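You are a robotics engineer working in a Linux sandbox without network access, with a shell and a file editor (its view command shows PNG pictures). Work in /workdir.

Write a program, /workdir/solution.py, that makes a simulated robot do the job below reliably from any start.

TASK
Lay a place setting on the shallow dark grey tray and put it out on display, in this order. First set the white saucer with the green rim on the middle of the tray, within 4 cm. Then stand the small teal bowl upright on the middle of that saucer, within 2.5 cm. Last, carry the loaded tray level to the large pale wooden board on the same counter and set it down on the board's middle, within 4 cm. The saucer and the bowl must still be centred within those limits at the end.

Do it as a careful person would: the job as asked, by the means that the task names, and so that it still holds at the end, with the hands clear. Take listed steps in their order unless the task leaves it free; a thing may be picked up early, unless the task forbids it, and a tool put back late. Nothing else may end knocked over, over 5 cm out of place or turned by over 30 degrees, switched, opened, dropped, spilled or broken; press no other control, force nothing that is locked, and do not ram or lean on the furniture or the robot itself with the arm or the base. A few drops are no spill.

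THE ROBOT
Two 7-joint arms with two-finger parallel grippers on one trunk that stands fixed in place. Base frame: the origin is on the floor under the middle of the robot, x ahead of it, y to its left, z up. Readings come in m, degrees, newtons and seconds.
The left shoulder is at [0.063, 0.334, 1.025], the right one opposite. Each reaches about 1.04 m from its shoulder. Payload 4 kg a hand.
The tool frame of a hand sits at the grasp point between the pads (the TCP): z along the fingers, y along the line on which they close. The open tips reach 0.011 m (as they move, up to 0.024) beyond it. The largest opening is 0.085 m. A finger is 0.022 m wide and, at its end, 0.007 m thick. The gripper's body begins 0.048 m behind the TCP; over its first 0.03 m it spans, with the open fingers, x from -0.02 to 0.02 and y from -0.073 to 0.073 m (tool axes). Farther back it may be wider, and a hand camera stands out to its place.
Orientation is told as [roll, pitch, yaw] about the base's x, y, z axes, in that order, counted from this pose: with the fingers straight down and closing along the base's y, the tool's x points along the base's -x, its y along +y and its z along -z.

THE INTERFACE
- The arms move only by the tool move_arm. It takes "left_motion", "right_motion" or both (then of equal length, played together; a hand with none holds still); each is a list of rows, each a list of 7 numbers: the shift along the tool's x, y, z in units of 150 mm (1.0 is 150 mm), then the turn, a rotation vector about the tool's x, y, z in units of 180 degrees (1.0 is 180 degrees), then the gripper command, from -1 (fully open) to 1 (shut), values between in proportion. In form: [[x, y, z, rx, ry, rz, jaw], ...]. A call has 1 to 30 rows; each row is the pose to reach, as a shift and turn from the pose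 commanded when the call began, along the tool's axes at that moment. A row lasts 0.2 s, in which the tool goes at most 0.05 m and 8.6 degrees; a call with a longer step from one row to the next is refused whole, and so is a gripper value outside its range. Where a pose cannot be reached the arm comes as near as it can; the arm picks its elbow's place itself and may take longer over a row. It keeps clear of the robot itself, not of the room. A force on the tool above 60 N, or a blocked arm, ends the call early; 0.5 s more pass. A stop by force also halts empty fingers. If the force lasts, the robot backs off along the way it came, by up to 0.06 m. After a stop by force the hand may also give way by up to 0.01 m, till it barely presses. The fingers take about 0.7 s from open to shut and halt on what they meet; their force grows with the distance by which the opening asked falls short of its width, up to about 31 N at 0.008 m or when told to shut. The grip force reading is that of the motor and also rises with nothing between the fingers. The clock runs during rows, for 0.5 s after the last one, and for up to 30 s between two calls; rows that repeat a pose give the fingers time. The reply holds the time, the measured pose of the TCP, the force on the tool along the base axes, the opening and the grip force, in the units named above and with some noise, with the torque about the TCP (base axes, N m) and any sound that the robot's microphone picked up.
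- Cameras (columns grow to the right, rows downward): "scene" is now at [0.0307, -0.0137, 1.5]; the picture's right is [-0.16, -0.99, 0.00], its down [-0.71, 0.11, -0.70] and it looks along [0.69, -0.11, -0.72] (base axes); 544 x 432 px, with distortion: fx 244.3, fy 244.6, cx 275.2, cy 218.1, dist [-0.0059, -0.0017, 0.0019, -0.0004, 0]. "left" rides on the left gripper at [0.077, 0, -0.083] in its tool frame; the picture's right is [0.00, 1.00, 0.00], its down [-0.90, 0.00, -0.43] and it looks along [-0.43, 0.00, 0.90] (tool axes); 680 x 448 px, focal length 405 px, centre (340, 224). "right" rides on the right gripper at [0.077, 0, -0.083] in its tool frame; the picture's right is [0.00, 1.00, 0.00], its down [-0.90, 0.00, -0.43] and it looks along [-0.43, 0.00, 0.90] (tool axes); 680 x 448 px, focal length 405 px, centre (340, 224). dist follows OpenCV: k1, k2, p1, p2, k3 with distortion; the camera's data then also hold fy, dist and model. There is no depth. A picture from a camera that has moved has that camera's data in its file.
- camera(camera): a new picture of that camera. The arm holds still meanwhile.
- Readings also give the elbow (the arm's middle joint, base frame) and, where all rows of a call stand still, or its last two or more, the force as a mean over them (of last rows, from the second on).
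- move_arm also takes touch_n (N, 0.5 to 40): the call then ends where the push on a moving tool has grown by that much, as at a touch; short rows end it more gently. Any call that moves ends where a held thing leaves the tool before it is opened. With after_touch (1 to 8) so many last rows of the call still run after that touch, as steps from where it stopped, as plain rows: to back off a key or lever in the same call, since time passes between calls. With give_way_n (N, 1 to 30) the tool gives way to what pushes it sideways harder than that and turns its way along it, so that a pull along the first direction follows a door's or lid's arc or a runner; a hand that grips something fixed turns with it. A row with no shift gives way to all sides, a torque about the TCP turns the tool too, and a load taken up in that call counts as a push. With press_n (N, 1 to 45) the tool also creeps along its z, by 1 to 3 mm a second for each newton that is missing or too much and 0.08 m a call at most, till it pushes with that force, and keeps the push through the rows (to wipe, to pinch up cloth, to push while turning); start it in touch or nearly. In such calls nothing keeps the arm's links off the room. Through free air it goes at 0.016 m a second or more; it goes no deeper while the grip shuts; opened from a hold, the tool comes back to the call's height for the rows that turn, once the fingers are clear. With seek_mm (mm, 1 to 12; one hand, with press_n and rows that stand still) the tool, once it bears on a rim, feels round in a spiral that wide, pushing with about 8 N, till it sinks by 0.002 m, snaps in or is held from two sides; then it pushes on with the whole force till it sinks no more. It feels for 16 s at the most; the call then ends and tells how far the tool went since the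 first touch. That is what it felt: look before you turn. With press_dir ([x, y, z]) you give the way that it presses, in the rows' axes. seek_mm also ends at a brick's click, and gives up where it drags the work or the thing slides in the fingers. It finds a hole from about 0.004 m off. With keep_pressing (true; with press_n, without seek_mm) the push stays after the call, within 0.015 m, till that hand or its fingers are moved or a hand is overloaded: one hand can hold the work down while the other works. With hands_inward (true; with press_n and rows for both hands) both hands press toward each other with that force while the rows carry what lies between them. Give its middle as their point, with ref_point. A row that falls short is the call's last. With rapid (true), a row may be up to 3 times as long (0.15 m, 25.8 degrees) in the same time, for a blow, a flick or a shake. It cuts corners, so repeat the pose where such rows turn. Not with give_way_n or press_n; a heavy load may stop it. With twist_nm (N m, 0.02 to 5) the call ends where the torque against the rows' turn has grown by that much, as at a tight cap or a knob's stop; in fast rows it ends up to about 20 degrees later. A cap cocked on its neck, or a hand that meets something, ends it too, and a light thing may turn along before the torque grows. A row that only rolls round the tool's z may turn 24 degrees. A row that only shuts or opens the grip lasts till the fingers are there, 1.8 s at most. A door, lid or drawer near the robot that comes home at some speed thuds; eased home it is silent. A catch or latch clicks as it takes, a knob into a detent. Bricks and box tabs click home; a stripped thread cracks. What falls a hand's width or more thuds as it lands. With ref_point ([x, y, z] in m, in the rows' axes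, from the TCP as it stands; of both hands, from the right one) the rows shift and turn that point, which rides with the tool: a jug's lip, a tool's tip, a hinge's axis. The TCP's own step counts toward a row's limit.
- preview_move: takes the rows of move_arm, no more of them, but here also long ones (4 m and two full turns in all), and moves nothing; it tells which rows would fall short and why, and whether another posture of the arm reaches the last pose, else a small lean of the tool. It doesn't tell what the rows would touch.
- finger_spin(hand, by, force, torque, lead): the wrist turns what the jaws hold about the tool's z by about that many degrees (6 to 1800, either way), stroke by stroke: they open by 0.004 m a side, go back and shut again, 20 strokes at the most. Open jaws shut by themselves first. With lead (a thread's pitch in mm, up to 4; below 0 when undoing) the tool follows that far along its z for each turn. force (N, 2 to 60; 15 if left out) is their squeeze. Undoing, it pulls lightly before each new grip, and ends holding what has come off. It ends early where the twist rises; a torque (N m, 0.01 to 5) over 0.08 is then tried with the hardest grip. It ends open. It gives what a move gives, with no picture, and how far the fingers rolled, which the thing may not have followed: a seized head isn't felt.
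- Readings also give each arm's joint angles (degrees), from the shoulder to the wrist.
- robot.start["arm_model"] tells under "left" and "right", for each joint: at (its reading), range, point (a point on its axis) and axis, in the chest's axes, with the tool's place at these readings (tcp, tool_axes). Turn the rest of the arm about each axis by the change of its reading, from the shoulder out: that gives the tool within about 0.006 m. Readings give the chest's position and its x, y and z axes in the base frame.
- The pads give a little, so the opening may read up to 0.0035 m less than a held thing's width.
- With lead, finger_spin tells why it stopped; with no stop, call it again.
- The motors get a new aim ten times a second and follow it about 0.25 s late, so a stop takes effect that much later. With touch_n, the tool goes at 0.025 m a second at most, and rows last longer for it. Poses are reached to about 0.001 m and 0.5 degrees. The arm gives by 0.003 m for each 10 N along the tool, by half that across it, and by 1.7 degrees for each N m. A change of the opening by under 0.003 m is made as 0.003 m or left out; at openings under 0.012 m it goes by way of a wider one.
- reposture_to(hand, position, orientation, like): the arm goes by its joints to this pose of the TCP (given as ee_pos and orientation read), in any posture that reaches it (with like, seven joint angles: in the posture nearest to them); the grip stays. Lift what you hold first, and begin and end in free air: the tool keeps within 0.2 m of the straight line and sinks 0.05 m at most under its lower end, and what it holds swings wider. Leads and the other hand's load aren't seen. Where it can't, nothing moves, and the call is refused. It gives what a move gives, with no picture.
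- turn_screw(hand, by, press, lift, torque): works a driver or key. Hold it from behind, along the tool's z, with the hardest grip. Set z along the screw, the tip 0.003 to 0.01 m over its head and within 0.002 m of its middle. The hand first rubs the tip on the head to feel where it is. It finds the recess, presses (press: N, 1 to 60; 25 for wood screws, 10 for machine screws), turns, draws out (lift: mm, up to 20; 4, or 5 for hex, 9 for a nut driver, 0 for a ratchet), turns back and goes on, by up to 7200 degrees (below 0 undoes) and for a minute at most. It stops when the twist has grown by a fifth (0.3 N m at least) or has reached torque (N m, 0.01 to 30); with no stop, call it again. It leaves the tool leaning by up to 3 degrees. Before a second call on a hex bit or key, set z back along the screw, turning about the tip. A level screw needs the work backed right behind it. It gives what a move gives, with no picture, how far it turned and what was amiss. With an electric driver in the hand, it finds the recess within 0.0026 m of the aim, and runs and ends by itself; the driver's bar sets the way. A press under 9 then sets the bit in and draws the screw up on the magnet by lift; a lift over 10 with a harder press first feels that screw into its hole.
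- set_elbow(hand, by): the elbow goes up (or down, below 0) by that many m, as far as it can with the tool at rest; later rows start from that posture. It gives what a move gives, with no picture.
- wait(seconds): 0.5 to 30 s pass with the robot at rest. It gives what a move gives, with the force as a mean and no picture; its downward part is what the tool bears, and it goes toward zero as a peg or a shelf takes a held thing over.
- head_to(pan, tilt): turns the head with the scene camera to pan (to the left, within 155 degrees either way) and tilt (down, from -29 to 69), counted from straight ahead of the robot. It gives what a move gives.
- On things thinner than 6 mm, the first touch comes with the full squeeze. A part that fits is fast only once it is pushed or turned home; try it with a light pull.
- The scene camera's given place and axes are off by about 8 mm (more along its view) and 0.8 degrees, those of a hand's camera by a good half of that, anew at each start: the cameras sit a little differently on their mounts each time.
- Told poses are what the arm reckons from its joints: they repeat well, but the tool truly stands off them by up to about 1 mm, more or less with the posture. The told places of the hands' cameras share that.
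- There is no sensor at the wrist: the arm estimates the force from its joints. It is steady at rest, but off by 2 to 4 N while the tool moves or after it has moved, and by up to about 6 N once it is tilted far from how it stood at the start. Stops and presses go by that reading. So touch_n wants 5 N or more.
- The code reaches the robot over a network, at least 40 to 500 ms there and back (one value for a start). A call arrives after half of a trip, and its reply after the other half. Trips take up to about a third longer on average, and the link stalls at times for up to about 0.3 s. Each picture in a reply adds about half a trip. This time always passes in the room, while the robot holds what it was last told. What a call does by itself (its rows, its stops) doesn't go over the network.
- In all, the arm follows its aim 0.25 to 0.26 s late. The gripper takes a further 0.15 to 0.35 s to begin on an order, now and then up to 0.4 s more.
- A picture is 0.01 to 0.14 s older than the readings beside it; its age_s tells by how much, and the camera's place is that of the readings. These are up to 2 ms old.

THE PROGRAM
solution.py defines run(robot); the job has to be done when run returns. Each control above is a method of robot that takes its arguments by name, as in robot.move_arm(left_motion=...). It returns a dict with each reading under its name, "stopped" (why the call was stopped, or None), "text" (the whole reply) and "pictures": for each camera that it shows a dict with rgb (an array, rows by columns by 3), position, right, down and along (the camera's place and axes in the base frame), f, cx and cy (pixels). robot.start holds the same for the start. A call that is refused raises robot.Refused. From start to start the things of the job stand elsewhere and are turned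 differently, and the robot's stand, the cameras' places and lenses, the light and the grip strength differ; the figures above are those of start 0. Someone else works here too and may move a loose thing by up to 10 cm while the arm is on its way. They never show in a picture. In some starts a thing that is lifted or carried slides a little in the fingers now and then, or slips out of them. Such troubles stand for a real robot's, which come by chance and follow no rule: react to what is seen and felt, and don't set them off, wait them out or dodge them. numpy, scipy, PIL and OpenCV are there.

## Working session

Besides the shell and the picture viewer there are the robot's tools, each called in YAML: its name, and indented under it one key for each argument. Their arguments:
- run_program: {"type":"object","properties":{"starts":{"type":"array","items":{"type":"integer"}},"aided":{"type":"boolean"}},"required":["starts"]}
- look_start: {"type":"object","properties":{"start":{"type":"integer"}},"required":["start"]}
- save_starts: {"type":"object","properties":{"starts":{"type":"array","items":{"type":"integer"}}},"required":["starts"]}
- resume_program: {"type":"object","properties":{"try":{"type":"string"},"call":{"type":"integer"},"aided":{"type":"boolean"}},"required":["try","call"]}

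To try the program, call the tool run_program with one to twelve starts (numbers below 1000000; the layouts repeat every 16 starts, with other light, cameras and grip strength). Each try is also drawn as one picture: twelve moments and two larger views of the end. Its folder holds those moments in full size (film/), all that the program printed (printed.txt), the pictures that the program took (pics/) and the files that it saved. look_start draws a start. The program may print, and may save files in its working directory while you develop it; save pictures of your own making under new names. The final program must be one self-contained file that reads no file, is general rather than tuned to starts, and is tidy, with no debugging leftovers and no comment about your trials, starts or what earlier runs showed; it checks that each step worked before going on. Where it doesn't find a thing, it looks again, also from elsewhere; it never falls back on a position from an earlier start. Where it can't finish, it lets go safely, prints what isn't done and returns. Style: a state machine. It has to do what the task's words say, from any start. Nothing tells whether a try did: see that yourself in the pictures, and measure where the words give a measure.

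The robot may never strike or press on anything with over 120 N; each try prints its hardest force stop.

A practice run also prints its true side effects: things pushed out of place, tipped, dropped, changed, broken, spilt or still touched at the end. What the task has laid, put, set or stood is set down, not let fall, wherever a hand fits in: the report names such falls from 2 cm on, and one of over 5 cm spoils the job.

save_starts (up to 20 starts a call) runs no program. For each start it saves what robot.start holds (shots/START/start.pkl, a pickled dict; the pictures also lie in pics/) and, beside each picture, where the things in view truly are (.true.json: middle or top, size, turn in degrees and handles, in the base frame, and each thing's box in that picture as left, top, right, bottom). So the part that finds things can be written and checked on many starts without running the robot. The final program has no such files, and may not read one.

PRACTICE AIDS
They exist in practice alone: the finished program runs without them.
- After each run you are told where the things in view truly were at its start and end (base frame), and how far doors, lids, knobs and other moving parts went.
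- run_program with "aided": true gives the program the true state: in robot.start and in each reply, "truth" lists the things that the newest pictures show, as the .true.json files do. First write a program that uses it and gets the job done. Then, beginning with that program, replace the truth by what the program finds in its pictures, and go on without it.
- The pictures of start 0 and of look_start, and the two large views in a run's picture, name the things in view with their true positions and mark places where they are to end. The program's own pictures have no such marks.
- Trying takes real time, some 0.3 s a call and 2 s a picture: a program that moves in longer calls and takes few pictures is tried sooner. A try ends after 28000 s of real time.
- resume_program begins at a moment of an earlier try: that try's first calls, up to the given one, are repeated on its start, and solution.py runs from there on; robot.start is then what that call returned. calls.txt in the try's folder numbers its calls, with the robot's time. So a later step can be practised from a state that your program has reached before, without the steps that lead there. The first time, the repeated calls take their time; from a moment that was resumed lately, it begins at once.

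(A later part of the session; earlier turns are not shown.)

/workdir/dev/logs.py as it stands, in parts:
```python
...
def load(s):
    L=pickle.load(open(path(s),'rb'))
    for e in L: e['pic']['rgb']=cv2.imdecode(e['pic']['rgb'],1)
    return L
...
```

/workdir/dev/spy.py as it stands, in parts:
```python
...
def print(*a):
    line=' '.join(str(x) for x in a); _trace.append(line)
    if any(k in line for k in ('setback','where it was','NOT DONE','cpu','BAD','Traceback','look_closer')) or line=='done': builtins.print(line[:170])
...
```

```bash
cd /workdir/dev; cat p4a_view.py p4b_find.py
```

```text
# ---------------------------------------------------------------------------------- pictures

BALL = np.array([unit(v) for v in product((-1, 0, 1), repeat=3) if any(v)])


def robot_parts(readings):
    """Groups of spheres (x, y, z, radius) whose convex hulls cover both arms."""
    parts = []
    for hand in HANDS:
        tool = tool_pose(readings[f"{hand}_ee_pos"], *readings[f"{hand}_orientation"])
        own = hand_spheres(readings[f"{hand}_finger_gap"])
        spheres = np.column_stack([placed(tool, own[:, :3]), own[:, 3] + 0.002])
        fingers = spheres[:24].reshape(6, 2, 2, 4)
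        parts += [(None, fingers[k:k + 2, :, side].reshape(-1, 4)) for k in range(5) for side in (0, 1)]
        shoulder, elbow = [*SHOULDER * [1, SIDE[hand], 1], 0.11], [*readings[f"{hand}_elbow"], 0.085]
        wrist = [*backed(tool, WRIST_TO_TCP)[:3, 3], 0.07]
        parts += [(hand, np.array(part)) for part in (spheres[24:], [wrist, elbow], [elbow, shoulder])]
    return parts


class View:
    """A picture, its camera, and which of its pixels the robot doesn't cover."""

    def __init__(self, camera, picture, readings, mounts):
        self.camera, self.mounts = camera, mounts
        axes = np.column_stack([picture[axis] for axis in ("right", "down", "along")])
        self.told = pose(picture["position"], Rotation.from_matrix(axes).as_matrix())
        self.focus = np.array([picture["f"], picture.get("fy", picture["f"])])
        self.centre = np.array([picture["cx"], picture["cy"]])
        self.distortion = picture.get("dist", np.zeros(5))
        self.rgb = np.float32(picture["rgb"])
        if camera != "scene":
            self.rgb = cv2.GaussianBlur(self.rgb, (0, 0), 1.0)
        self.clear = np.ones(self.rgb.shape[:2], np.float32)
        for owner, part in robot_parts(readings):
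            if owner != camera:
                self.cover(self.clear, (part[:, None, :3] + part[:, None, 3:] * BALL).reshape(-1, 3))

    @property
    def eye(self):
        return self.told @ self.mounts[self.camera]

    def pixels(self, points):
        """Where points show in the picture; far outside it for those behind the camera."""
        p = local(self.eye, points)
        x, y = np.moveaxis(np.clip(p[..., :2] / np.maximum(p[..., 2:], 1e-4), -3, 3), -1, 0)
        k1, k2, p1, p2, k3 = self.distortion
        r2 = np.minimum(x * x + y * y, 4)
        radial = 1 + r2 * (k1 + r2 * (k2 + r2 * k3))
        bent = [x * radial + 2 * p1 * x * y + p2 * (r2 + 2 * x * x),
                y * radial + 2 * p2 * x * y + p1 * (r2 + 2 * y * y)]
        return np.stack(bent, -1) * self.focus + self.centre

    def cover(self, mask, points):
        """Blanks the convex hull of points in a mask."""
        ahead = points[local(self.eye, points)[:, 2] > 0.01]
        if len(ahead) > 2:
            cv2.fillConvexPoly(mask, cv2.convexHull(np.int32(np.round(self.pixels(ahead)))), 0)

    def sample(self, points, hiding=()):
        """The colours at a 2-D array of points, and whether each is in sight.

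        hiding holds the corners of things that stand in front.
        """
        clear = self.clear.copy()
        for corners in hiding:
            self.cover(clear, corners)
        where = np.float32(self.pixels(points))
        colours = cv2.remap(self.rgb, where, None, cv2.INTER_LINEAR, borderMode=cv2.BORDER_REPLICATE)
        return colours, cv2.remap(clear, where, None, cv2.INTER_LINEAR) > 0.99


def grid(low, high, z, cell):
    """The points of a level grid, x by row and y by column."""
    x, y = np.meshgrid(*(np.arange(a, b, cell) for a, b in zip(low, high)), indexing="ij")
    return np.stack([x, y, np.full_like(x, z)], -1)


def blurred(image, sigma):
    return cv2.GaussianBlur(np.float32(image), (0, 0), sigma)


def brightness(colours):
    return np.log(colours.mean(-1) + 12)


def speckle(colours, cell):
    """How much a level picture varies in its calmest direction: high on granite, low on plain
    things and on their straight edges."""
    along, across = np.gradient(blurred(brightness(colours), 0.0014 / cell))
    a, b, c = (blurred(p, 0.005 / cell) for p in (along ** 2, across ** 2, along * across))
    return np.sqrt(np.maximum((a + b) / 2 - np.hypot((a - b) / 2, c), 0)) * 0.002 / cell


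def granite_matches(views, cell=0.002, half=14, reach=22):
    """Spots of the counter that two views share, as (view, view, point in one, point in other)."""
    points = grid((0.22, -0.62), (0.98, 0.72), COUNTER_Z, cell)
    sheets = []
    for view in views:
        colours, seen = view.sample(points)
        detail = blurred(brightness(colours), 0.9) - blurred(brightness(colours), 4)
        usable = blurred(seen & (speckle(colours, cell) > 0.012), half / 2) > 0.85
        sheets.append((detail * seen, usable))
    matches, far = [], half + reach
    for first, second in combinations(range(len(views)), 2):
        shared = sheets[first][1] & sheets[second][1]
        for i, j in np.argwhere(shared[far:-far:half, far:-far:half]) * half + far:
            patch = sheets[first][0][i - half:i + half + 1, j - half:j + half + 1]
            area = sheets[second][0][i - far:i + far + 1, j - far:j + far + 1]
            likeness = cv2.matchTemplate(area, patch, cv2.TM_CCOEFF_NORMED)
            a, b = np.unravel_index(likeness.argmax(), likeness.shape)
            if likeness[a, b] > 0.5 and 0 < min(a, b) and max(a, b) < 2 * reach:
                shift = [a + summit(likeness[a - 1:a + 2, b]), b + summit(likeness[a, b - 1:b + 2]), reach]
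                matches.append((first, second, points[i, j], points[i, j] + (np.array(shift) - reach) * cell))
    return matches


def summit(three):
    """Where a parabola through three values peaks, counted from the middle one."""
    return (three[2] - three[0]) / (2 * (2 * three[1] - three[0] - three[2]) + 1e-9)


def mount_errors(views):
    """How each camera sits on its mount, such that all views agree on the granite's pattern."""
    spread = np.concatenate([np.repeat([0.008, 0.014], 3) * (1 if c == "scene" else 0.55) for c in CAMERAS])
    matches = granite_matches(views)
    which = np.array([m[:2] for m in matches], int).reshape(-1, 2)
    rays = np.array([[local(views[k].eye, p) for k, p in zip(m[:2], m[2:])] for m in matches])

    def mounts(values):
        return {camera: pose(v[:3], Rotation.from_rotvec(v[3:]).as_matrix())
                for camera, v in zip(CAMERAS, (values * spread).reshape(3, 6))}

    def misfit(values, tolerance):
        guess = mounts(values)
        eyes = np.array([view.told @ guess[view.camera] for view in views])[which]
        along = np.einsum("nkij,nkj->nki", eyes[..., :3, :3], rays.reshape(-1, 2, 3))
        spots = eyes[..., :2, 3] + along[..., :2] * (COUNTER_Z - eyes[..., 2:3, 3]) / along[..., 2:]
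        gaps = (spots[:, 0] - spots[:, 1]) / tolerance
        softened = gaps / (1 + (gaps ** 2).sum(-1, keepdims=True)) ** 0.45
        return np.concatenate([softened.ravel() * tolerance / 0.002, values])

    values = np.zeros(18)
    for tolerance in (0.02, 0.006, 0.002):
        values = least_squares(misfit, values, args=(tolerance,)).x
    DBG.update(which=which,res=misfit(values,0.002)[:-18].reshape(-1,2),values=values*spread)
    return mounts(values)


def counter_front(views, cell=0.004):
    """The x at which the dark granite begins."""
    points = grid((0.18, -0.3), (0.62, 0.6), COUNTER_Z, cell)
    granite = total = 1e-6
    for view in views:
        colours, seen = view.sample(points)
        grey = np.ptp(cv2.blur(colours, (5, 1)), axis=-1) < 45
        granite += (seen & grey & (speckle(colours, cell) > 0.01)).sum(1)
        total += seen.sum(1)
    return points[gaussian_filter1d(granite / total, 3, order=1).argmax(), 0, 0]


# ---------------------------------------------------------------------------- finding things

def rings(*profile):
    return np.array([heading(a) * radius + UP * z for radius, z in profile for a in range(0, 360, 6)])


def slabs(*profile):
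    return np.array([[*(half * signs), z] for half, z in profile for signs in product((1, -1), repeat=2)])


# The corners of each thing's convex hull, in the order in which things can rest on each other.
CORNERS = {
    "board": slabs((BOARD_HALF, BOARD_HEIGHT), (BOARD_HALF, 0)),
    "tray": slabs((TRAY_HALF + 0.004, TRAY_HEIGHT), (TRAY_HALF - 0.003, 0)),
    "saucer": rings((SAUCER_RADIUS - 0.001, SAUCER_HEIGHT), (0.0755, 0.018), (0.048, 0)),
    "bowl": rings((BOWL_RADIUS, BOWL_HEIGHT), (0.051, 0.03), (0.040, 0.012), (0.03, 0)),
    "cup": rings((CUP_RADIUS - 0.001, CUP_HEIGHT), (0.030, 0)),
}
BEDS = {"board": BOARD_HEIGHT, "tray": TRAY_FLOOR, "saucer": SAUCER_WELL}
PERCH_Z = COUNTER_Z + CUP_HEIGHT
SQUARED = {"board": BOARD_HALF, "tray": TRAY_HALF}


def top_of(name):
    return CORNERS[name][0, 2]


def surface(name, points):
    """The height of a thing's upper side at points in its frame; far down where it isn't."""
    if name in SQUARED:
        inside = (SQUARED[name] - np.abs(points[:, :2])).min(1)
        height = np.where(inside > 0.006, TRAY_FLOOR, TRAY_HEIGHT) if name == "tray" else BOARD_HEIGHT
        return np.where(inside > 0, height, -1.0)
    return np.interp(np.hypot(*points[:, :2].T), [0.048, SAUCER_RADIUS], [SAUCER_WELL, SAUCER_HEIGHT], right=-1)


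def bases(name, others):
    """Those of the others on which a thing can rest."""
    lower = list(BEDS)[:list(CORNERS).index(name)]
    return {base: others[base] for base in lower if base in others and not is_perched(others[base])}


def seated(name, frame, others):
    """The pose in which a thing comes to rest at this place and yaw."""
    if name == "saucer" and is_perched(frame):
        return frame
    flat = level_pose(*frame[:2, 3], COUNTER_Z, yaw_of(frame))
    half = SQUARED.get(name, CORNERS[name][-1:, 0].repeat(2)) - 0.006
    foot = grid(-half, half + 1e-6, 0.0, half.min() / 12).reshape(-1, 3)
    if name not in SQUARED:
        foot = foot[np.hypot(*foot[:, :2].T) <= half[0]]
    ground = np.zeros(len(foot))
    for base, there in bases(name, others).items():
        points = local(there, placed(flat, foot))
        ground = np.maximum(ground, surface(base, points) - points[:, 2])
    lowest = linprog([1, 0, 0], -np.column_stack([np.ones(len(foot)), foot[:, :2]]), -ground,
                     bounds=[(0, None), (-0.5, 0.5), (-0.5, 0.5)])
    height, slope_x, slope_y = lowest.x
    return flat @ pose(UP * height, Rotation.from_rotvec([slope_y, -slope_x, 0]).as_matrix())


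def ramp(values, low, high):
    return np.clip((values - low) / (high - low), 0, 1)


def likeness(name, colours, roughness):
    """A measure that is higher by one or more on a thing than next to it."""
    red, green, blue = np.moveaxis(colours + 12, -1, 0)
    if name == "bowl":
        return np.maximum(np.minimum(green, blue) - red - np.abs(green - blue) / 2, -10) / 35
    if name == "cup":
        return ramp((green - blue) / green, 0.25, 0.45) * np.maximum(red - blue - 30, 0) / 100
    if name == "board":
        return np.minimum(green, 200) / 70 * (0.5 + 0.5 * np.maximum(ramp(green - blue, 0, 15), green > 235))
    if name == "saucer":
        return np.sqrt(np.minimum(green, blue)) / 4
    return -np.log(roughness + 0.004 + 0.04 * ramp(np.ptp(colours, axis=-1), 45, 75)) / 0.9


def sightings(name, views, z, low, high, cell=0.003):
    """Level poses at height z where the pictures best match a thing seen from above."""
    points = grid(np.subtract(low, 0.25), np.add(high, 0.25), z + top_of(name) - 0.004, cell)
    evidence = count = 1e-6
    for view in views:
        colours, seen = view.sample(points)
        trait = likeness(name, colours, np.minimum(speckle(colours, cell) + ramp(colours[..., 1], 120, 900), 0.03))
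        if name == "tray":
            trait = np.maximum(trait, -np.log(0.026) / 0.9)
        around = blurred(trait * seen, 0.04 / cell) / (blurred(seen, 0.04 / cell) + 1e-6)
        evidence, count = evidence + (trait - around) * seen, count + seen
    evidence = np.float32(evidence / np.sqrt(np.maximum(count, 1)))
    DBG["ev"]=evidence
    reach = np.ceil(np.hypot(*CORNERS[name][0, :2]) / cell + 9) * cell
    stencil = grid((-reach, -reach), (reach + cell / 2, reach + cell / 2), 0.0, cell)
    allowed = np.all((points[..., :2] > low) & (points[..., :2] < high), axis=-1)
    found = []
    for yaw in range(0, 180, 5) if name in SQUARED else [0]:
        if name in SQUARED:
            depth = (SQUARED[name] - np.abs(stencil @ turn(UP, yaw))[..., :2]).min(-1)
        else:
            depth = CORNERS[name][0, 0] - np.linalg.norm(stencil, axis=-1)
        if name == "saucer":
            on = (np.abs(depth - 0.0025) < 0.0025) | (np.abs(depth - 0.017) < 0.002)
            off = (np.abs(depth - 0.0095) < 0.003) | (np.abs(depth + 0.005) < 0.003)
        else:
            on, off = (depth > 0) & (depth < 0.03), (depth < 0) & (depth > -0.024)
        match = cv2.filter2D(evidence, -1, np.float32(on / on.sum() - off / off.sum()))
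        for _ in range(2):
            best = np.unravel_index(np.where(allowed, match, -np.inf).argmax(), match.shape)
            found.append((match[best], level_pose(*points[best][:2], z, yaw)))
            cv2.circle(match, (int(best[1]), int(best[0])), int(0.04 / cell), -9, -1)
    distinct = []
    for _, frame in sorted(found, key=lambda item: -item[0]):
        if all(offset(frame, other) > 0.03 or angle_between(frame, other) % 165 > 20 for other in distinct):
            distinct.append(frame)
    return distinct[:3]


def outline(view, name, frame, spacing=0.002):
    """Points and outward normals of a thing's silhouette, cast on the level of its top."""
    eye, z = view.eye[:3, 3], placed(frame, UP * top_of(name))[2]
    rays = placed(frame, CORNERS[name]) - eye
    cast = eye + rays * (z - eye[2]) / np.minimum(rays[:, 2:], -0.005)
    hull = cast[cv2.convexHull(np.float32(cast[:, :2]), returnPoints=False)[:, 0]]
    sides = np.roll(hull, -1, axis=0) - hull
    lengths = np.linalg.norm(sides, axis=1)
    ends = np.cumsum(lengths)
    marks = np.arange(0, ends[-1], spacing)
    side = np.searchsorted(ends, marks, side="right")
    along = sides[side] / lengths[side, None]
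    return hull[side] + along * (marks - (ends - lengths)[side])[:, None], np.cross(along, UP)


OFFSETS = np.arange(-45, 46) * 0.001
LEVER = 0.17  # A turn counts as the shift that it makes this far from the middle.


def falling_edges(strip):
    steps = [-gaussian_filter1d(strip, sigma, axis=1, order=1) * sigma * 2.5 for sigma in (1.3, 3.0)]
    return np.maximum(np.tanh(np.mean(steps, axis=0)), -0.3)


def edge_table(view, name, frame, hiding):
    """For each point of a thing's outline, how much each offset outward looks like its edge.

    Returns the table, the points' weights, and how a shift (x, y, yaw) of the thing moves them.
    """
    points, normals = outline(view, name, frame)
    colours, seen = view.sample(points[:, None] + normals[:, None] * OFFSETS[:, None], hiding)
    lengthwise = gaussian_filter1d(np.log(colours + 12), 1.0, axis=0, order=1, mode="wrap")
    roughness = np.sqrt(gaussian_filter1d((lengthwise ** 2).mean(-1), 4, axis=0, mode="wrap"))
    table = falling_edges(likeness(name, colours, roughness))
    if name == "tray" and frame[2, 3] > COUNTER_Z + 0.005:
        table = np.maximum(table, falling_edges(-likeness("board", colours, roughness)))
    seen = cv2.erode(np.uint8(seen), np.ones((5, 9), np.uint8)) > 0
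    sharpness = np.linalg.norm(view.pixels(points + normals * 0.001) - view.pixels(points), axis=1)
    weights = seen[:, len(OFFSETS) // 2] * np.clip(sharpness, 0.2, 1.0)
    levers = np.cross(points - frame[:3, 3], normals)[:, 2] / LEVER
    return np.where(seen, table, 0), weights, np.column_stack([normals[:, :2], levers])


def nudged(name, views, frame, others, reach, step):
    """The pose within reach (m) of a guess that best meets a thing's edges, and how well the part
    of its outline that is in sight then fits, from 0 to 1."""
    top = frame[2, 3] + top_of(name)
    hiding = [placed(there, CORNERS[other]) for other, there in others.items()
              if other != name and there[2, 3] + top_of(other) > top + 0.004]
    tables = [edge_table(view, name, frame, hiding) for view in views if view.eye[2, 3] > top + 0.03]
    if sum(np.count_nonzero(weights) for _, weights, _ in tables) < 25:
        return frame, 0.0
    table, weights, moves = (np.concatenate(part) for part in zip(*tables))
    table, weights, moves = table[weights > 0], weights[weights > 0], moves[weights > 0]
    steps = np.arange(-reach, reach + step / 2, step)
    shifts = np.array(list(product(steps, steps, steps[abs(steps) < 0.017] if name in SQUARED else [0])))
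    columns = np.round(np.interp(shifts @ moves.T, OFFSETS, range(len(OFFSETS)))).astype(int)
    table = gaussian_filter1d(table, step * 400, axis=1)
    scores = table[np.arange(len(table)), columns] @ weights / weights.sum()
    best = np.argmax(scores - 2 * np.linalg.norm(shifts, axis=1))
    x, y, swing = shifts[best]
    return pose(frame[:3, 3] + [x, y, 0], turn(UP, np.degrees(swing / LEVER)) @ frame[:3, :3]), scores[best]


def polished(name, views, frame, others):
    for reach, step in ((0.006, 0.001), (0.002, 0.0005)):
        frame, quality = nudged(name, views, frame, others, reach, step)
        frame = seated(name, frame, others)
    return frame, quality


def fitted(name, views, guess, others):
    """Draws a rough guess onto a thing's edges and rests it on what is under it."""
    frame, _ = nudged(name, views, guess, others, 0.028, 0.004)
    frame, _ = nudged(name, views, frame, others, 0.012, 0.002)
    for _ in range(3):
        before, frame = frame, seated(name, frame, others)
        if distance(before, frame) < 0.002:
            break
        frame, _ = nudged(name, views, frame, others, 0.021, 0.003)
    return polished(name, views, frame, others)


def search(name, views, others, low, high):
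    """The best pose of a thing within level bounds, and its fit."""
    levels = [COUNTER_Z] + [PERCH_Z] * (name == "saucer")
    for base, there in bases(name, others).items():
        if np.abs(np.subtract(levels, there[2, 3] + BEDS[base])).min() > 0.014:
            levels.append(there[2, 3] + BEDS[base])
    fits = [fitted(name, views, guess, others) for z in levels for guess in sightings(name, views, z, low, high)]
    DBG['fits']=fits
    return max(fits, key=lambda found: found[1])


class Eyes:
    """Takes pictures and keeps the room's things up to date."""

    GOOD_FIT = 0.3

    def __init__(self, robot, arms, room):
        self.robot, self.arms, self.room = robot, arms, room
        self.mounts = {camera: np.eye(4) for camera in CAMERAS}

    def view(self, camera):
        picture = self.robot.camera(camera=camera)["pictures"][camera]
        return View(camera, picture, self.arms.readings, self.mounts)

    def calibrate(self, views):
        self.mounts.update(mount_errors(views))
        self.room.front = counter_front([view for view in views if view.camera in HANDS])

    def find(self, name, views, others, last, low, high):
        """A thing's pose and its fit: about the last one, unless another is clearly better."""
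        frame, quality = search(name, views, others, low, high)
        DBG['log'].append([name,None,round(quality,2)])
        if last is None:
            return frame, quality
        kept, kept_quality = polished(name, views, seated(name, last, others), others)
        DBG['log'][-1][1]=round(kept_quality,2)
        if kept_quality > max(quality - 0.12, self.GOOD_FIT):
            return kept, kept_quality
        return frame @ level_pose(0, 0, 0, 180 * (angle_between(last, frame) > 90)), quality

    def survey(self, views):
        """Searches the whole counter; returns the names of the things of the job that it missed."""
        last, things, front = self.room.things, {}, self.room.front
        for name in ("board", "tray", "saucer", "bowl", "cup"):
            if name == "cup" and is_perched(things["saucer"]):
                continue
            low, high = (front + 0.02, -0.64), (front + COUNTER_DEPTH - CORNERS[name][0, 0], 0.66)
            things[name], _ = self.find(name, views, things, last.get(name), low, high)
        fits = {name: polished(name, views, frame, things) for name, frame in things.items()}
        self.room.things = {name: frame for name, (frame, quality) in fits.items() if quality > self.GOOD_FIT}
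        DBG['q']={n:round(q,2) for n,(f,q) in fits.items()}
        if "saucer" in self.room.things and is_perched(self.room["saucer"]):
            self.room.things["cup"] = level_pose(*self.room["saucer"][:2, 3], COUNTER_Z)
        elif "cup" in last:
            self.room.things.setdefault("cup", last["cup"])
        return [name for name in things if name not in self.room.things and name != "cup"]

    def relocate(self, name, views):
        """Finds a thing again near its place; returns how far it has gone, or None if it isn't seen."""
        before, things = self.room[name], self.room.things
        frame, quality = self.find(name, views, things, before, before[:2, 3] - 0.14, before[:2, 3] + 0.14)
        if quality < self.GOOD_FIT:
            return None
        things[name] = frame
        return distance(before, frame) + 0.002 * angle_between(before, frame)
```

```bash
cd /workdir/dev; cat spy.py x1.py; ls ../runs | tail; head -30 ../runs/015_start19/trace.txt | cut -c1-260
```

```text
import pickle, time, builtins, traceback
DBG={'log':[]}
_NM={'saucer':'saucer','cookie sheet':'tray','dip bowl':'bowl','spare shelf board':'board','scoop cup':'cup'}
_trace=[]
def print(*a):
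    line=' '.join(str(x) for x in a); _trace.append(line)
    if any(k in line for k in ('setback','where it was','NOT DONE','cpu','BAD','Traceback','look_closer')) or line=='done': builtins.print(line[:170])
class Spy:
    def __init__(s,r):
        s.r=r; s.start=r.start; s.Refused=r.Refused; s.known={}; s.log=[]; s.last=r.start; s.n=0; s.tag='start'; s.shown={}
        s.see(r.start); s.first=dict(s.known)
    def keep(s,c,p):
        q=dict(p); q['rgb']=cv2.imencode('.png',p['rgb'],[cv2.IMWRITE_PNG_COMPRESSION,1])[1]
        s.log.append(dict(cam=c,pic=q,truth=dict(s.known),n=s.n,tag=s.tag,readings={k:v for k,v in s.last.items() if k not in('pictures','truth','text','arm_model')}))
    def see(s,rep):
        for t in rep.get('truth') or []:
            if t['name'] in _NM: s.known[_NM[t['name']]]=t
    def changes(s):
        out=''
        for n,t in s.known.items():
            o=s.shown.get(n)
            if o is None or np.abs(np.array(o['centre'])-t['centre']).max()>0.0015 or abs(o['tilt']-t['tilt'])>1 or abs(o['yaw']-t['yaw'])>2:
                out+=f" {n}{t['centre']}y{t['yaw']:.0f}t{t['tilt']}"; s.shown[n]=t
        return out
    def __getattr__(s,name):
        f=getattr(s.r,name)
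        def g(**kw):
            rep=f(**kw); s.n+=1; s.see(rep)
            if 't' in rep: s.last=rep
            if name=='camera': s.keep(kw['camera'],rep['pictures'][kw['camera']])
            if name=='preview_move' and 'short' in rep['text']: print('     #',s.n,'preview',rep['text'][:200])
            if name in('move_arm','reposture_to'):
                hs=[h for h in HANDS if h+'_motion' in kw or kw.get('hand')==h]
                print('     #',s.n,' | '.join(f"{h[0]} {rep[h+'_ee_pos']} Fz{rep[h+'_ft_force'][2]} g{rep[h+'_finger_gap']} q{[round(x) for x in rep[h+'_joint angles']]}" for h in hs),(rep['stopped'] or '')[15:60],rep.get('sound') or '',s.changes())
            else:
                c=s.changes()
                if c: print('     #',s.n,name,c)
            return rep
        return g
def _report(spy,job,names):
    out=[]
    for n,a,b in DBG['log']:
        e=''
        if n in job.room.things:
            f=job.room[n]; c=placed(f,UP*top_of(n)/2)
            if n in spy.known:
                d=np.linalg.norm(c-spy.known[n]['centre'])*1000; e=f'{d:.1f}mm'+(' BAD' if d>9 else '')
                if n in SQUARED: e+=f"/{(yaw_of(f)-spy.known[n]['yaw']+90)%180-90:.1f}d"
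            else: e=str(np.round(c,3).tolist())
        else: e='none BAD'
        out.append(f'{n}({a},{b}) {e}')
    DBG['log'].clear(); print('     eyes',len(spy.log),'; '.join(out))
def instrument(robot):
    spy=Spy(robot); job=Job(spy)
    for st in ('set_up','look','look_closer','take_dish','carry_dish','take_tray','carry_tray'):
        def wrap(st=st,f=getattr(job,st)):
            spy.tag=st+':'+str(job.name); return f()
        setattr(job,st,wrap)
    for st in ('survey','relocate'):
        def wrap(*a,f=getattr(job.eyes,st)):
            r=f(*a); _report(spy,job,None); return r
        setattr(job.eyes,st,wrap)
    return spy,job
def run(robot):
    spy,job=instrument(robot)
    if 'experiment' in globals(): experiment(spy,job)
    try: job.run()
    except Exception: print(traceback.format_exc())
    finally:
        pickle.dump(spy.log,open('log.pkl','wb')); print('cpu',round(time.process_time(),1)); open('trace.txt','w').write('\n'.join(_trace)+'\n')

def experiment(spy,job):
    done=set(); lay,stand,carry=job.lay_saucer,job.stand_bowl,job.carry_tray
    def lay2():
        if 's' not in done:
            done.add('s'); d=job.room['tray'][:3,1]; d=d*np.sign(d@(job.put[:3,3]-job.room['tray'][:3,3]))*-1
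            job.put=moved(job.put,d*0.05)
        return lay()
    def stand2():
        if 'b' not in done: done.add('b'); job.put=moved(job.put,heading(1000*job.put[0,3])*0.024)
        return stand()
    def carry2():
        if 't' in done: return carry()
        done.add('t'); a=job.room['tray']; over=tray_keys(job.room,job.plan.yaw)[2]
        for s in np.arange(0,1,.02):
            p=blend(a,over,s)
            if (BOARD_HALF-np.abs(local(job.room['board'],p[:3,3])[:2])).min()>-0.04: break
        job.move_tray(p,step=.028); job.arms.set_fingers(['left' if int(a[0,3]*100)%2 else 'right'],0.02)
        raise Setback('forced slip')
    job.lay_saucer,job.stand_bowl,job.carry_tray=lay2,stand2,carry2
013_start12
013_start13
013_start14
013_start15
013_start9
014_start16
014_start18
015_start17
015_start19
015_start20
   0.0 s  set_up
     # 1 head_to  saucer[0.47, 0.3, 0.999]y-90t0 tray[0.604, 0.036, 0.924]y-70t0 bowl[0.736, 0.426, 0.94]y32t0 board[0.575, -0.343, 0.929]y-93t0 cup[0.47, 0.3, 0.952]y-90t0
     # 2 l [0.4399, 0.3501, 1.145] Fz-0.4 g0.0853 q[54, 24, 91, 80, -25, 100, -148] | r [0.4393, -0.0091, 1.1445] Fz0.5 g0.0853 q[38, 27, -4, 54, 2, 100, 139]   
     # 5 l [0.4774, 0.3512, 1.1436] Fz-0.8 g0.0853 q[44, 50, 127, 87, -60, 117, -175] | r [0.483, -0.0096, 1.1452] Fz0.7 g0.0853 q[46, 20, 9, 66, 4, 81, 77]   
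  setback: the left hand fell short
   6.4 s  let_go
   6.4 s  set_up
     # 7 l [0.4396, 0.3501, 1.1449] Fz-0.8 g0.0853 q[54, 32, 102, 80, -33, 105, -139] | r [0.4402, -0.0106, 1.1446] Fz0.2 g0.0853 q[37, 26, -5, 54, 2, 100, 139]   
     # 10 l [0.4773, 0.3515, 1.1432] Fz-1.8 g0.0853 q[44, 50, 127, 87, -60, 117, -175] | r [0.4823, -0.0103, 1.1445] Fz-0.4 g0.0853 q[47, 20, 10, 66, 3, 81, 78]   
  setback: the left hand fell short
  14.2 s  let_go
  14.2 s  set_up
     # 12 l [0.4395, 0.3497, 1.1456] Fz-1.3 g0.0853 q[53, 32, 102, 80, -33, 105, -139] | r [0.4405, -0.0095, 1.1447] Fz1.1 g0.0853 q[38, 26, -4, 54, 2, 99, 139]   
     # 15 l [0.4768, 0.3512, 1.1439] Fz-1.0 g0.0853 q[44, 50, 127, 87, -60, 118, -175] | r [0.4839, -0.0099, 1.1452] Fz-0.4 g0.0853 q[48, 20, 11, 66, 3, 81, 78]   
  setback: the left hand fell short
  22.1 s  let_go
  22.1 s  set_up
     # 17 l [0.4406, 0.3498, 1.145] Fz-0.8 g0.0853 q[54, 32, 102, 80, -33, 105, -139] | r [0.4396, -0.01, 1.1454] Fz1.0 g0.0853 q[38, 26, -4, 54, 1, 99, 139]   
     # 20 l [0.4776, 0.3506, 1.1437] Fz-1.8 g0.0853 q[44, 50, 127, 87, -60, 117, -175] | r [0.4826, -0.0106, 1.1453] Fz1.2 g0.0853 q[46, 20, 8, 66, 4, 81, 77]   
  setback: the left hand fell short
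  29.9 s  let_go
  29.9 s  set_up
     # 22 l [0.4401, 0.3503, 1.1448] Fz-3.0 g0.0853 q[53, 32, 102, 80, -33, 105, -138] | r [0.4396, -0.0095, 1.1448] Fz-0.3 g0.0853 q[38, 26, -3, 54, 1, 99, 139]   
     # 25 l [0.4772, 0.3513, 1.1435] Fz-0.5 g0.0853 q[44, 50, 127, 87, -60, 117, -175] | r [0.4824, -0.0095, 1.145] Fz1.2 g0.0853 q[47, 20, 9, 66, 4, 81, 77]   
  setback: the left hand fell short
  37.8 s  let_go
  37.8 s  set_up
     # 27 l [0.4406, 0.3501, 1.1451] Fz-0.3 g0.0853 q[53, 32, 102, 80, -33, 105, -139] | r [0.4398, -0.0102, 1.1452] Fz1.0 g0.0853 q[39, 26, -2, 54, 1, 100, 139]   
     # 30 l [0.4774, 0.3515, 1.144] Fz-0.2 g0.0853 q[44, 50, 127, 87, -60, 117, -175] | r [0.4828, -0.0099, 1.1446] Fz1.6 g0.0853 q[47, 20, 9, 66, 3, 80, 78]   
  setback: the left hand fell short
```

```bash
cd /workdir; ls shots | tr '\n' ' '; python3 - <<'E'
import pickle,glob,numpy as np
for d in sorted(glob.glob('shots/*/start.pkl'),key=lambda p:int(p.split('/')[1])):
    s=pickle.load(open(d,'rb'))
    print(d.split('/')[1],*[ (s[h+'_ee_pos'],[round(x) for x in s[h+'_orientation']],[round(x) for x in s[h+'_joint angles']]) for h in('left','right')])
s=pickle.load(open('shots/0/start.pkl','rb'))
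print([ (j['range']) for j in s['arm_model']['left']['joints']] if 'joints' in s['arm_model']['left'] else s['arm_model']['left'])
E
cat dev/kin.py dev/drift.py
```

```text
0 1 10 11 12 13 14 15 2 3 4 5 6 7 8 9 0 ([0.3391, 0.1646, 1.2161], [0, 0, 0], [34, 3, 4, 72, 0, 105, 150]) ([0.3521, -0.1316, 1.2222], [0, 0, 0], [31, 7, -4, 66, 0, 106, 146])
1 ([0.3941, 0.2381, 1.1857], [0, 0, 0], [132, -28, 77, 77, 28, 107, 132]) ([0.4569, -0.0498, 1.1483], [0, 0, 0], [32, 25, -5, 56, 2, 99, 143])
2 ([0.3623, 0.2825, 1.2039], [0, 0, 0], [-60, 20, -100, 76, 21, 106, 145]) ([0.3688, -0.0747, 1.1482], [0, 0, 0], [39, 12, -1, 74, 0, 94, 140])
3 ([0.3389, 0.3102, 1.2048], [0, 0, 0], [75, -11, 56, 82, 9, 104, 163]) ([0.3724, -0.054, 1.1482], [0, 0, 0], [47, 14, 8, 71, -2, 95, 141])
4 ([0.3686, 0.2748, 1.2125], [0, 0, 0], [-56, 19, -95, 73, 19, 108, 147]) ([0.4555, -0.063, 1.1487], [0, 0, 0], [27, 24, -12, 58, 5, 99, 143])
5 ([0.3101, 0.2134, 1.2373], [0, 0, 0], [101, -11, 60, 76, 10, 110, 141]) ([0.3713, -0.0608, 1.1482], [0, 0, 0], [41, 14, 1, 72, 0, 94, 139])
6 ([0.3365, 0.3127, 1.1828], [0, 0, 0], [-76, 23, -113, 84, 21, 104, 147]) ([0.4584, -0.0366, 1.1485], [0, 0, 0], [32, 26, -9, 54, 4, 100, 141])
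7 ([0.3591, 0.2875, 1.18], [0, 0, 0], [-100, -22, -71, 82, -22, 105, -155]) ([0.3753, -0.0279, 1.2265], [0, 0, 0], [44, 20, 0, 48, 0, 112, 136])
8 ([0.385, 0.2519, 1.1875], [0, 0, 0], [-42, 10, -67, 76, 9, 100, 156]) ([0.3693, -0.0713, 1.1952], [0, 0, 0], [39, 13, 0, 64, 0, 103, 140])
9 ([0.3808, 0.2573, 1.1908], [0, 0, 0], [0, 3, -14, 77, 1, 100, 167]) ([0.3715, -0.0578, 1.1482], [0, 0, 0], [39, 14, -3, 72, 1, 94, 138])
10 ([0.3865, 0.2487, 1.1881], [0, 0, 0], [-2, 4, -18, 76, 1, 100, 165]) ([0.3573, -0.1184, 1.148], [0, 0, 0], [32, 7, -4, 80, 0, 93, 144])
11 ([0.359, 0.2876, 1.2186], [0, 0, 0], [-63, 17, -97, 73, 17, 108, 151]) ([0.3647, -0.0904, 1.1483], [0, 0, 0], [38, 10, 0, 76, 0, 94, 142])
12 ([0.3363, 0.1682, 1.2283], [0, 0, 0], [30, 3, 0, 70, 0, 107, 150]) ([0.3577, -0.1174, 1.1691], [0, 0, 0], [35, 7, 0, 76, 0, 97, 145])
13 ([0.3865, 0.2493, 1.1482], [0, 0, 0], [129, -33, 71, 86, 32, 103, 127]) ([0.3628, -0.1032, 1.1488], [0, 0, 0], [34, 9, -4, 78, 1, 93, 142])
14 ([0.3042, 0.2217, 1.2518], [0, 0, 0], [102, -12, 58, 73, 11, 113, 140]) ([0.3707, -0.0641, 1.1771], [0, 0, 0], [39, 14, -2, 67, 0, 100, 139])
15 ([0.3984, 0.3698, 1.1485], [0, 0, 0], [106, -28, 76, 86, 28, 100, 154]) ([0.4594, 0.0135, 1.1485], [0, 0, 0], [40, 32, -1, 44, 0, 104, 139])
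{'at': [33.99, 2.71, 3.75, 72.43, -0.06, 104.89, 149.78], 'range': [[-175.0, 175.0], [-126.0, 126.0], [-175.0, 175.0], [2.0, 145.0], [-175.0, 175.0], [-117.0, 117.0], [-175.0, 175.0]], 'point': [[0.06, 0.33, -0.1284], [0.063, 0.3345, 0.0], [0.0748, 0.3342, 0.2101], [0.0798, 0.3231, 0.4203], [0.2506, 0.216, 0.4737], [0.3389, 0.1642, 0.5009], [0.3389, 0.1644, 0.3334]], 'axis': [[0.0, 0.0, -1.0], [0.559, 0.8292, 0.0], [0.0392, -0.0264, 0.9989], [0.5037, 0.8639, 0.0031], [0.8346, -0.4875, 0.2565], [0.5039, 0.8638, 0.0021], [0.0007, 0.002, -1.0]], 'slides': [False, False, False, False, False, False, False], 'tcp': [0.339, 0.1647, 0.1914], 'tool_axes': [[-1.0, 0.0007, -0.0007], [0.0007, 1.0, 0.002], [0.0007, 0.002, -1.0]]}
import numpy as np,pickle
from scipy.spatial.transform import Rotation as Rot
from scipy.optimize import least_squares
st=pickle.load(open('/workdir/shots/0/start.pkl','rb'))
def axrot(a,t):
    K=np.array([[0,-a[2],a[1]],[a[2],0,-a[0]],[-a[1],a[0],0]]); return np.eye(3)+np.sin(t)*K+(1-np.cos(t))*K@K
class Arm:
    def __init__(s,h):
        m=st['arm_model'][h]; o=np.array(st['chest position'])
        s.at=np.array(m['at']); s.rng=np.array(m['range']); s.pt=np.array(m['point'])+o; s.ax=np.array(m['axis']); s.ax/=np.linalg.norm(s.ax,axis=1)[:,None]
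        s.tcp=np.array(m['tcp'])+o; s.R=np.array(m['tool_axes']).T
    def fk(s,q):
        R=np.eye(3); t=np.zeros(3); P=[];A=[]
        for i in range(7):
            P.append(R@s.pt[i]+t); A.append(R@s.ax[i])
            Ri=axrot(s.ax[i],np.radians(q[i]-s.at[i])); t=t+R@(s.pt[i]-Ri@s.pt[i]); R=R@Ri
        return R@s.tcp+t,R@s.R,np.array(P),np.array(A)
    def ik(s,p,R,q0):
        def f(q):
            a,b,_,_=s.fk(q); return np.r_[(a-p)*10,Rot.from_matrix(b@R.T).as_rotvec(),1e-5*(q-q0)]
        r=least_squares(f,np.clip(q0,s.rng[:,0]+3,s.rng[:,1]-3),bounds=(s.rng[:,0]+2,s.rng[:,1]-2))
        return r.x,np.linalg.norm(r.fun[:6])
from kin import *
from plantest import *
np.set_printoptions(precision=0,suppress=True)
def follow(a,q,keys):
    p,R,_,_=a.fk(q); q=np.array(q,float); lo=9; worst=0
    for T in densified([pose(p,R)]+keys,0.01,2)[1:]:
        for _ in range(3):
            p,R,P,A=a.fk(q); J=np.vstack([np.cross(A,p-P).T,A.T])
            e=np.r_[T[:3,3]-p,Rot.from_matrix(T[:3,:3]@R.T).as_rotvec()]
            q+=np.degrees(J.T@np.linalg.solve(J@J.T+1e-4*np.eye(6),e))
        lo=min(lo,P[3][2]); worst=max(worst,(np.abs(q)/a.rng[:,1])[[0,1,2,4,5,6]].max())
    return q,lo,worst
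if __name__=='__main__':
    r=room_of(0); p=transfers(r,'saucer')[0]; keys=approach_keys(r['saucer']@p.take)
    a=Arm('right')
    print(follow(a,[61,-47,35,98,51,92,-34],keys[:1]))
    for q0 in ([-60,-15,0,97,-25,70,40],[-27,-17,19,98,-10,67,28],[0,-20,30,98,5,68,10],[-90,-20,-30,98,-30,70,40]):
        P=parked('right'); q,e=a.ik(P[:3,3],P[:3,:3],np.array(q0,float)); print(q,follow(a,q,keys[:1]))
```

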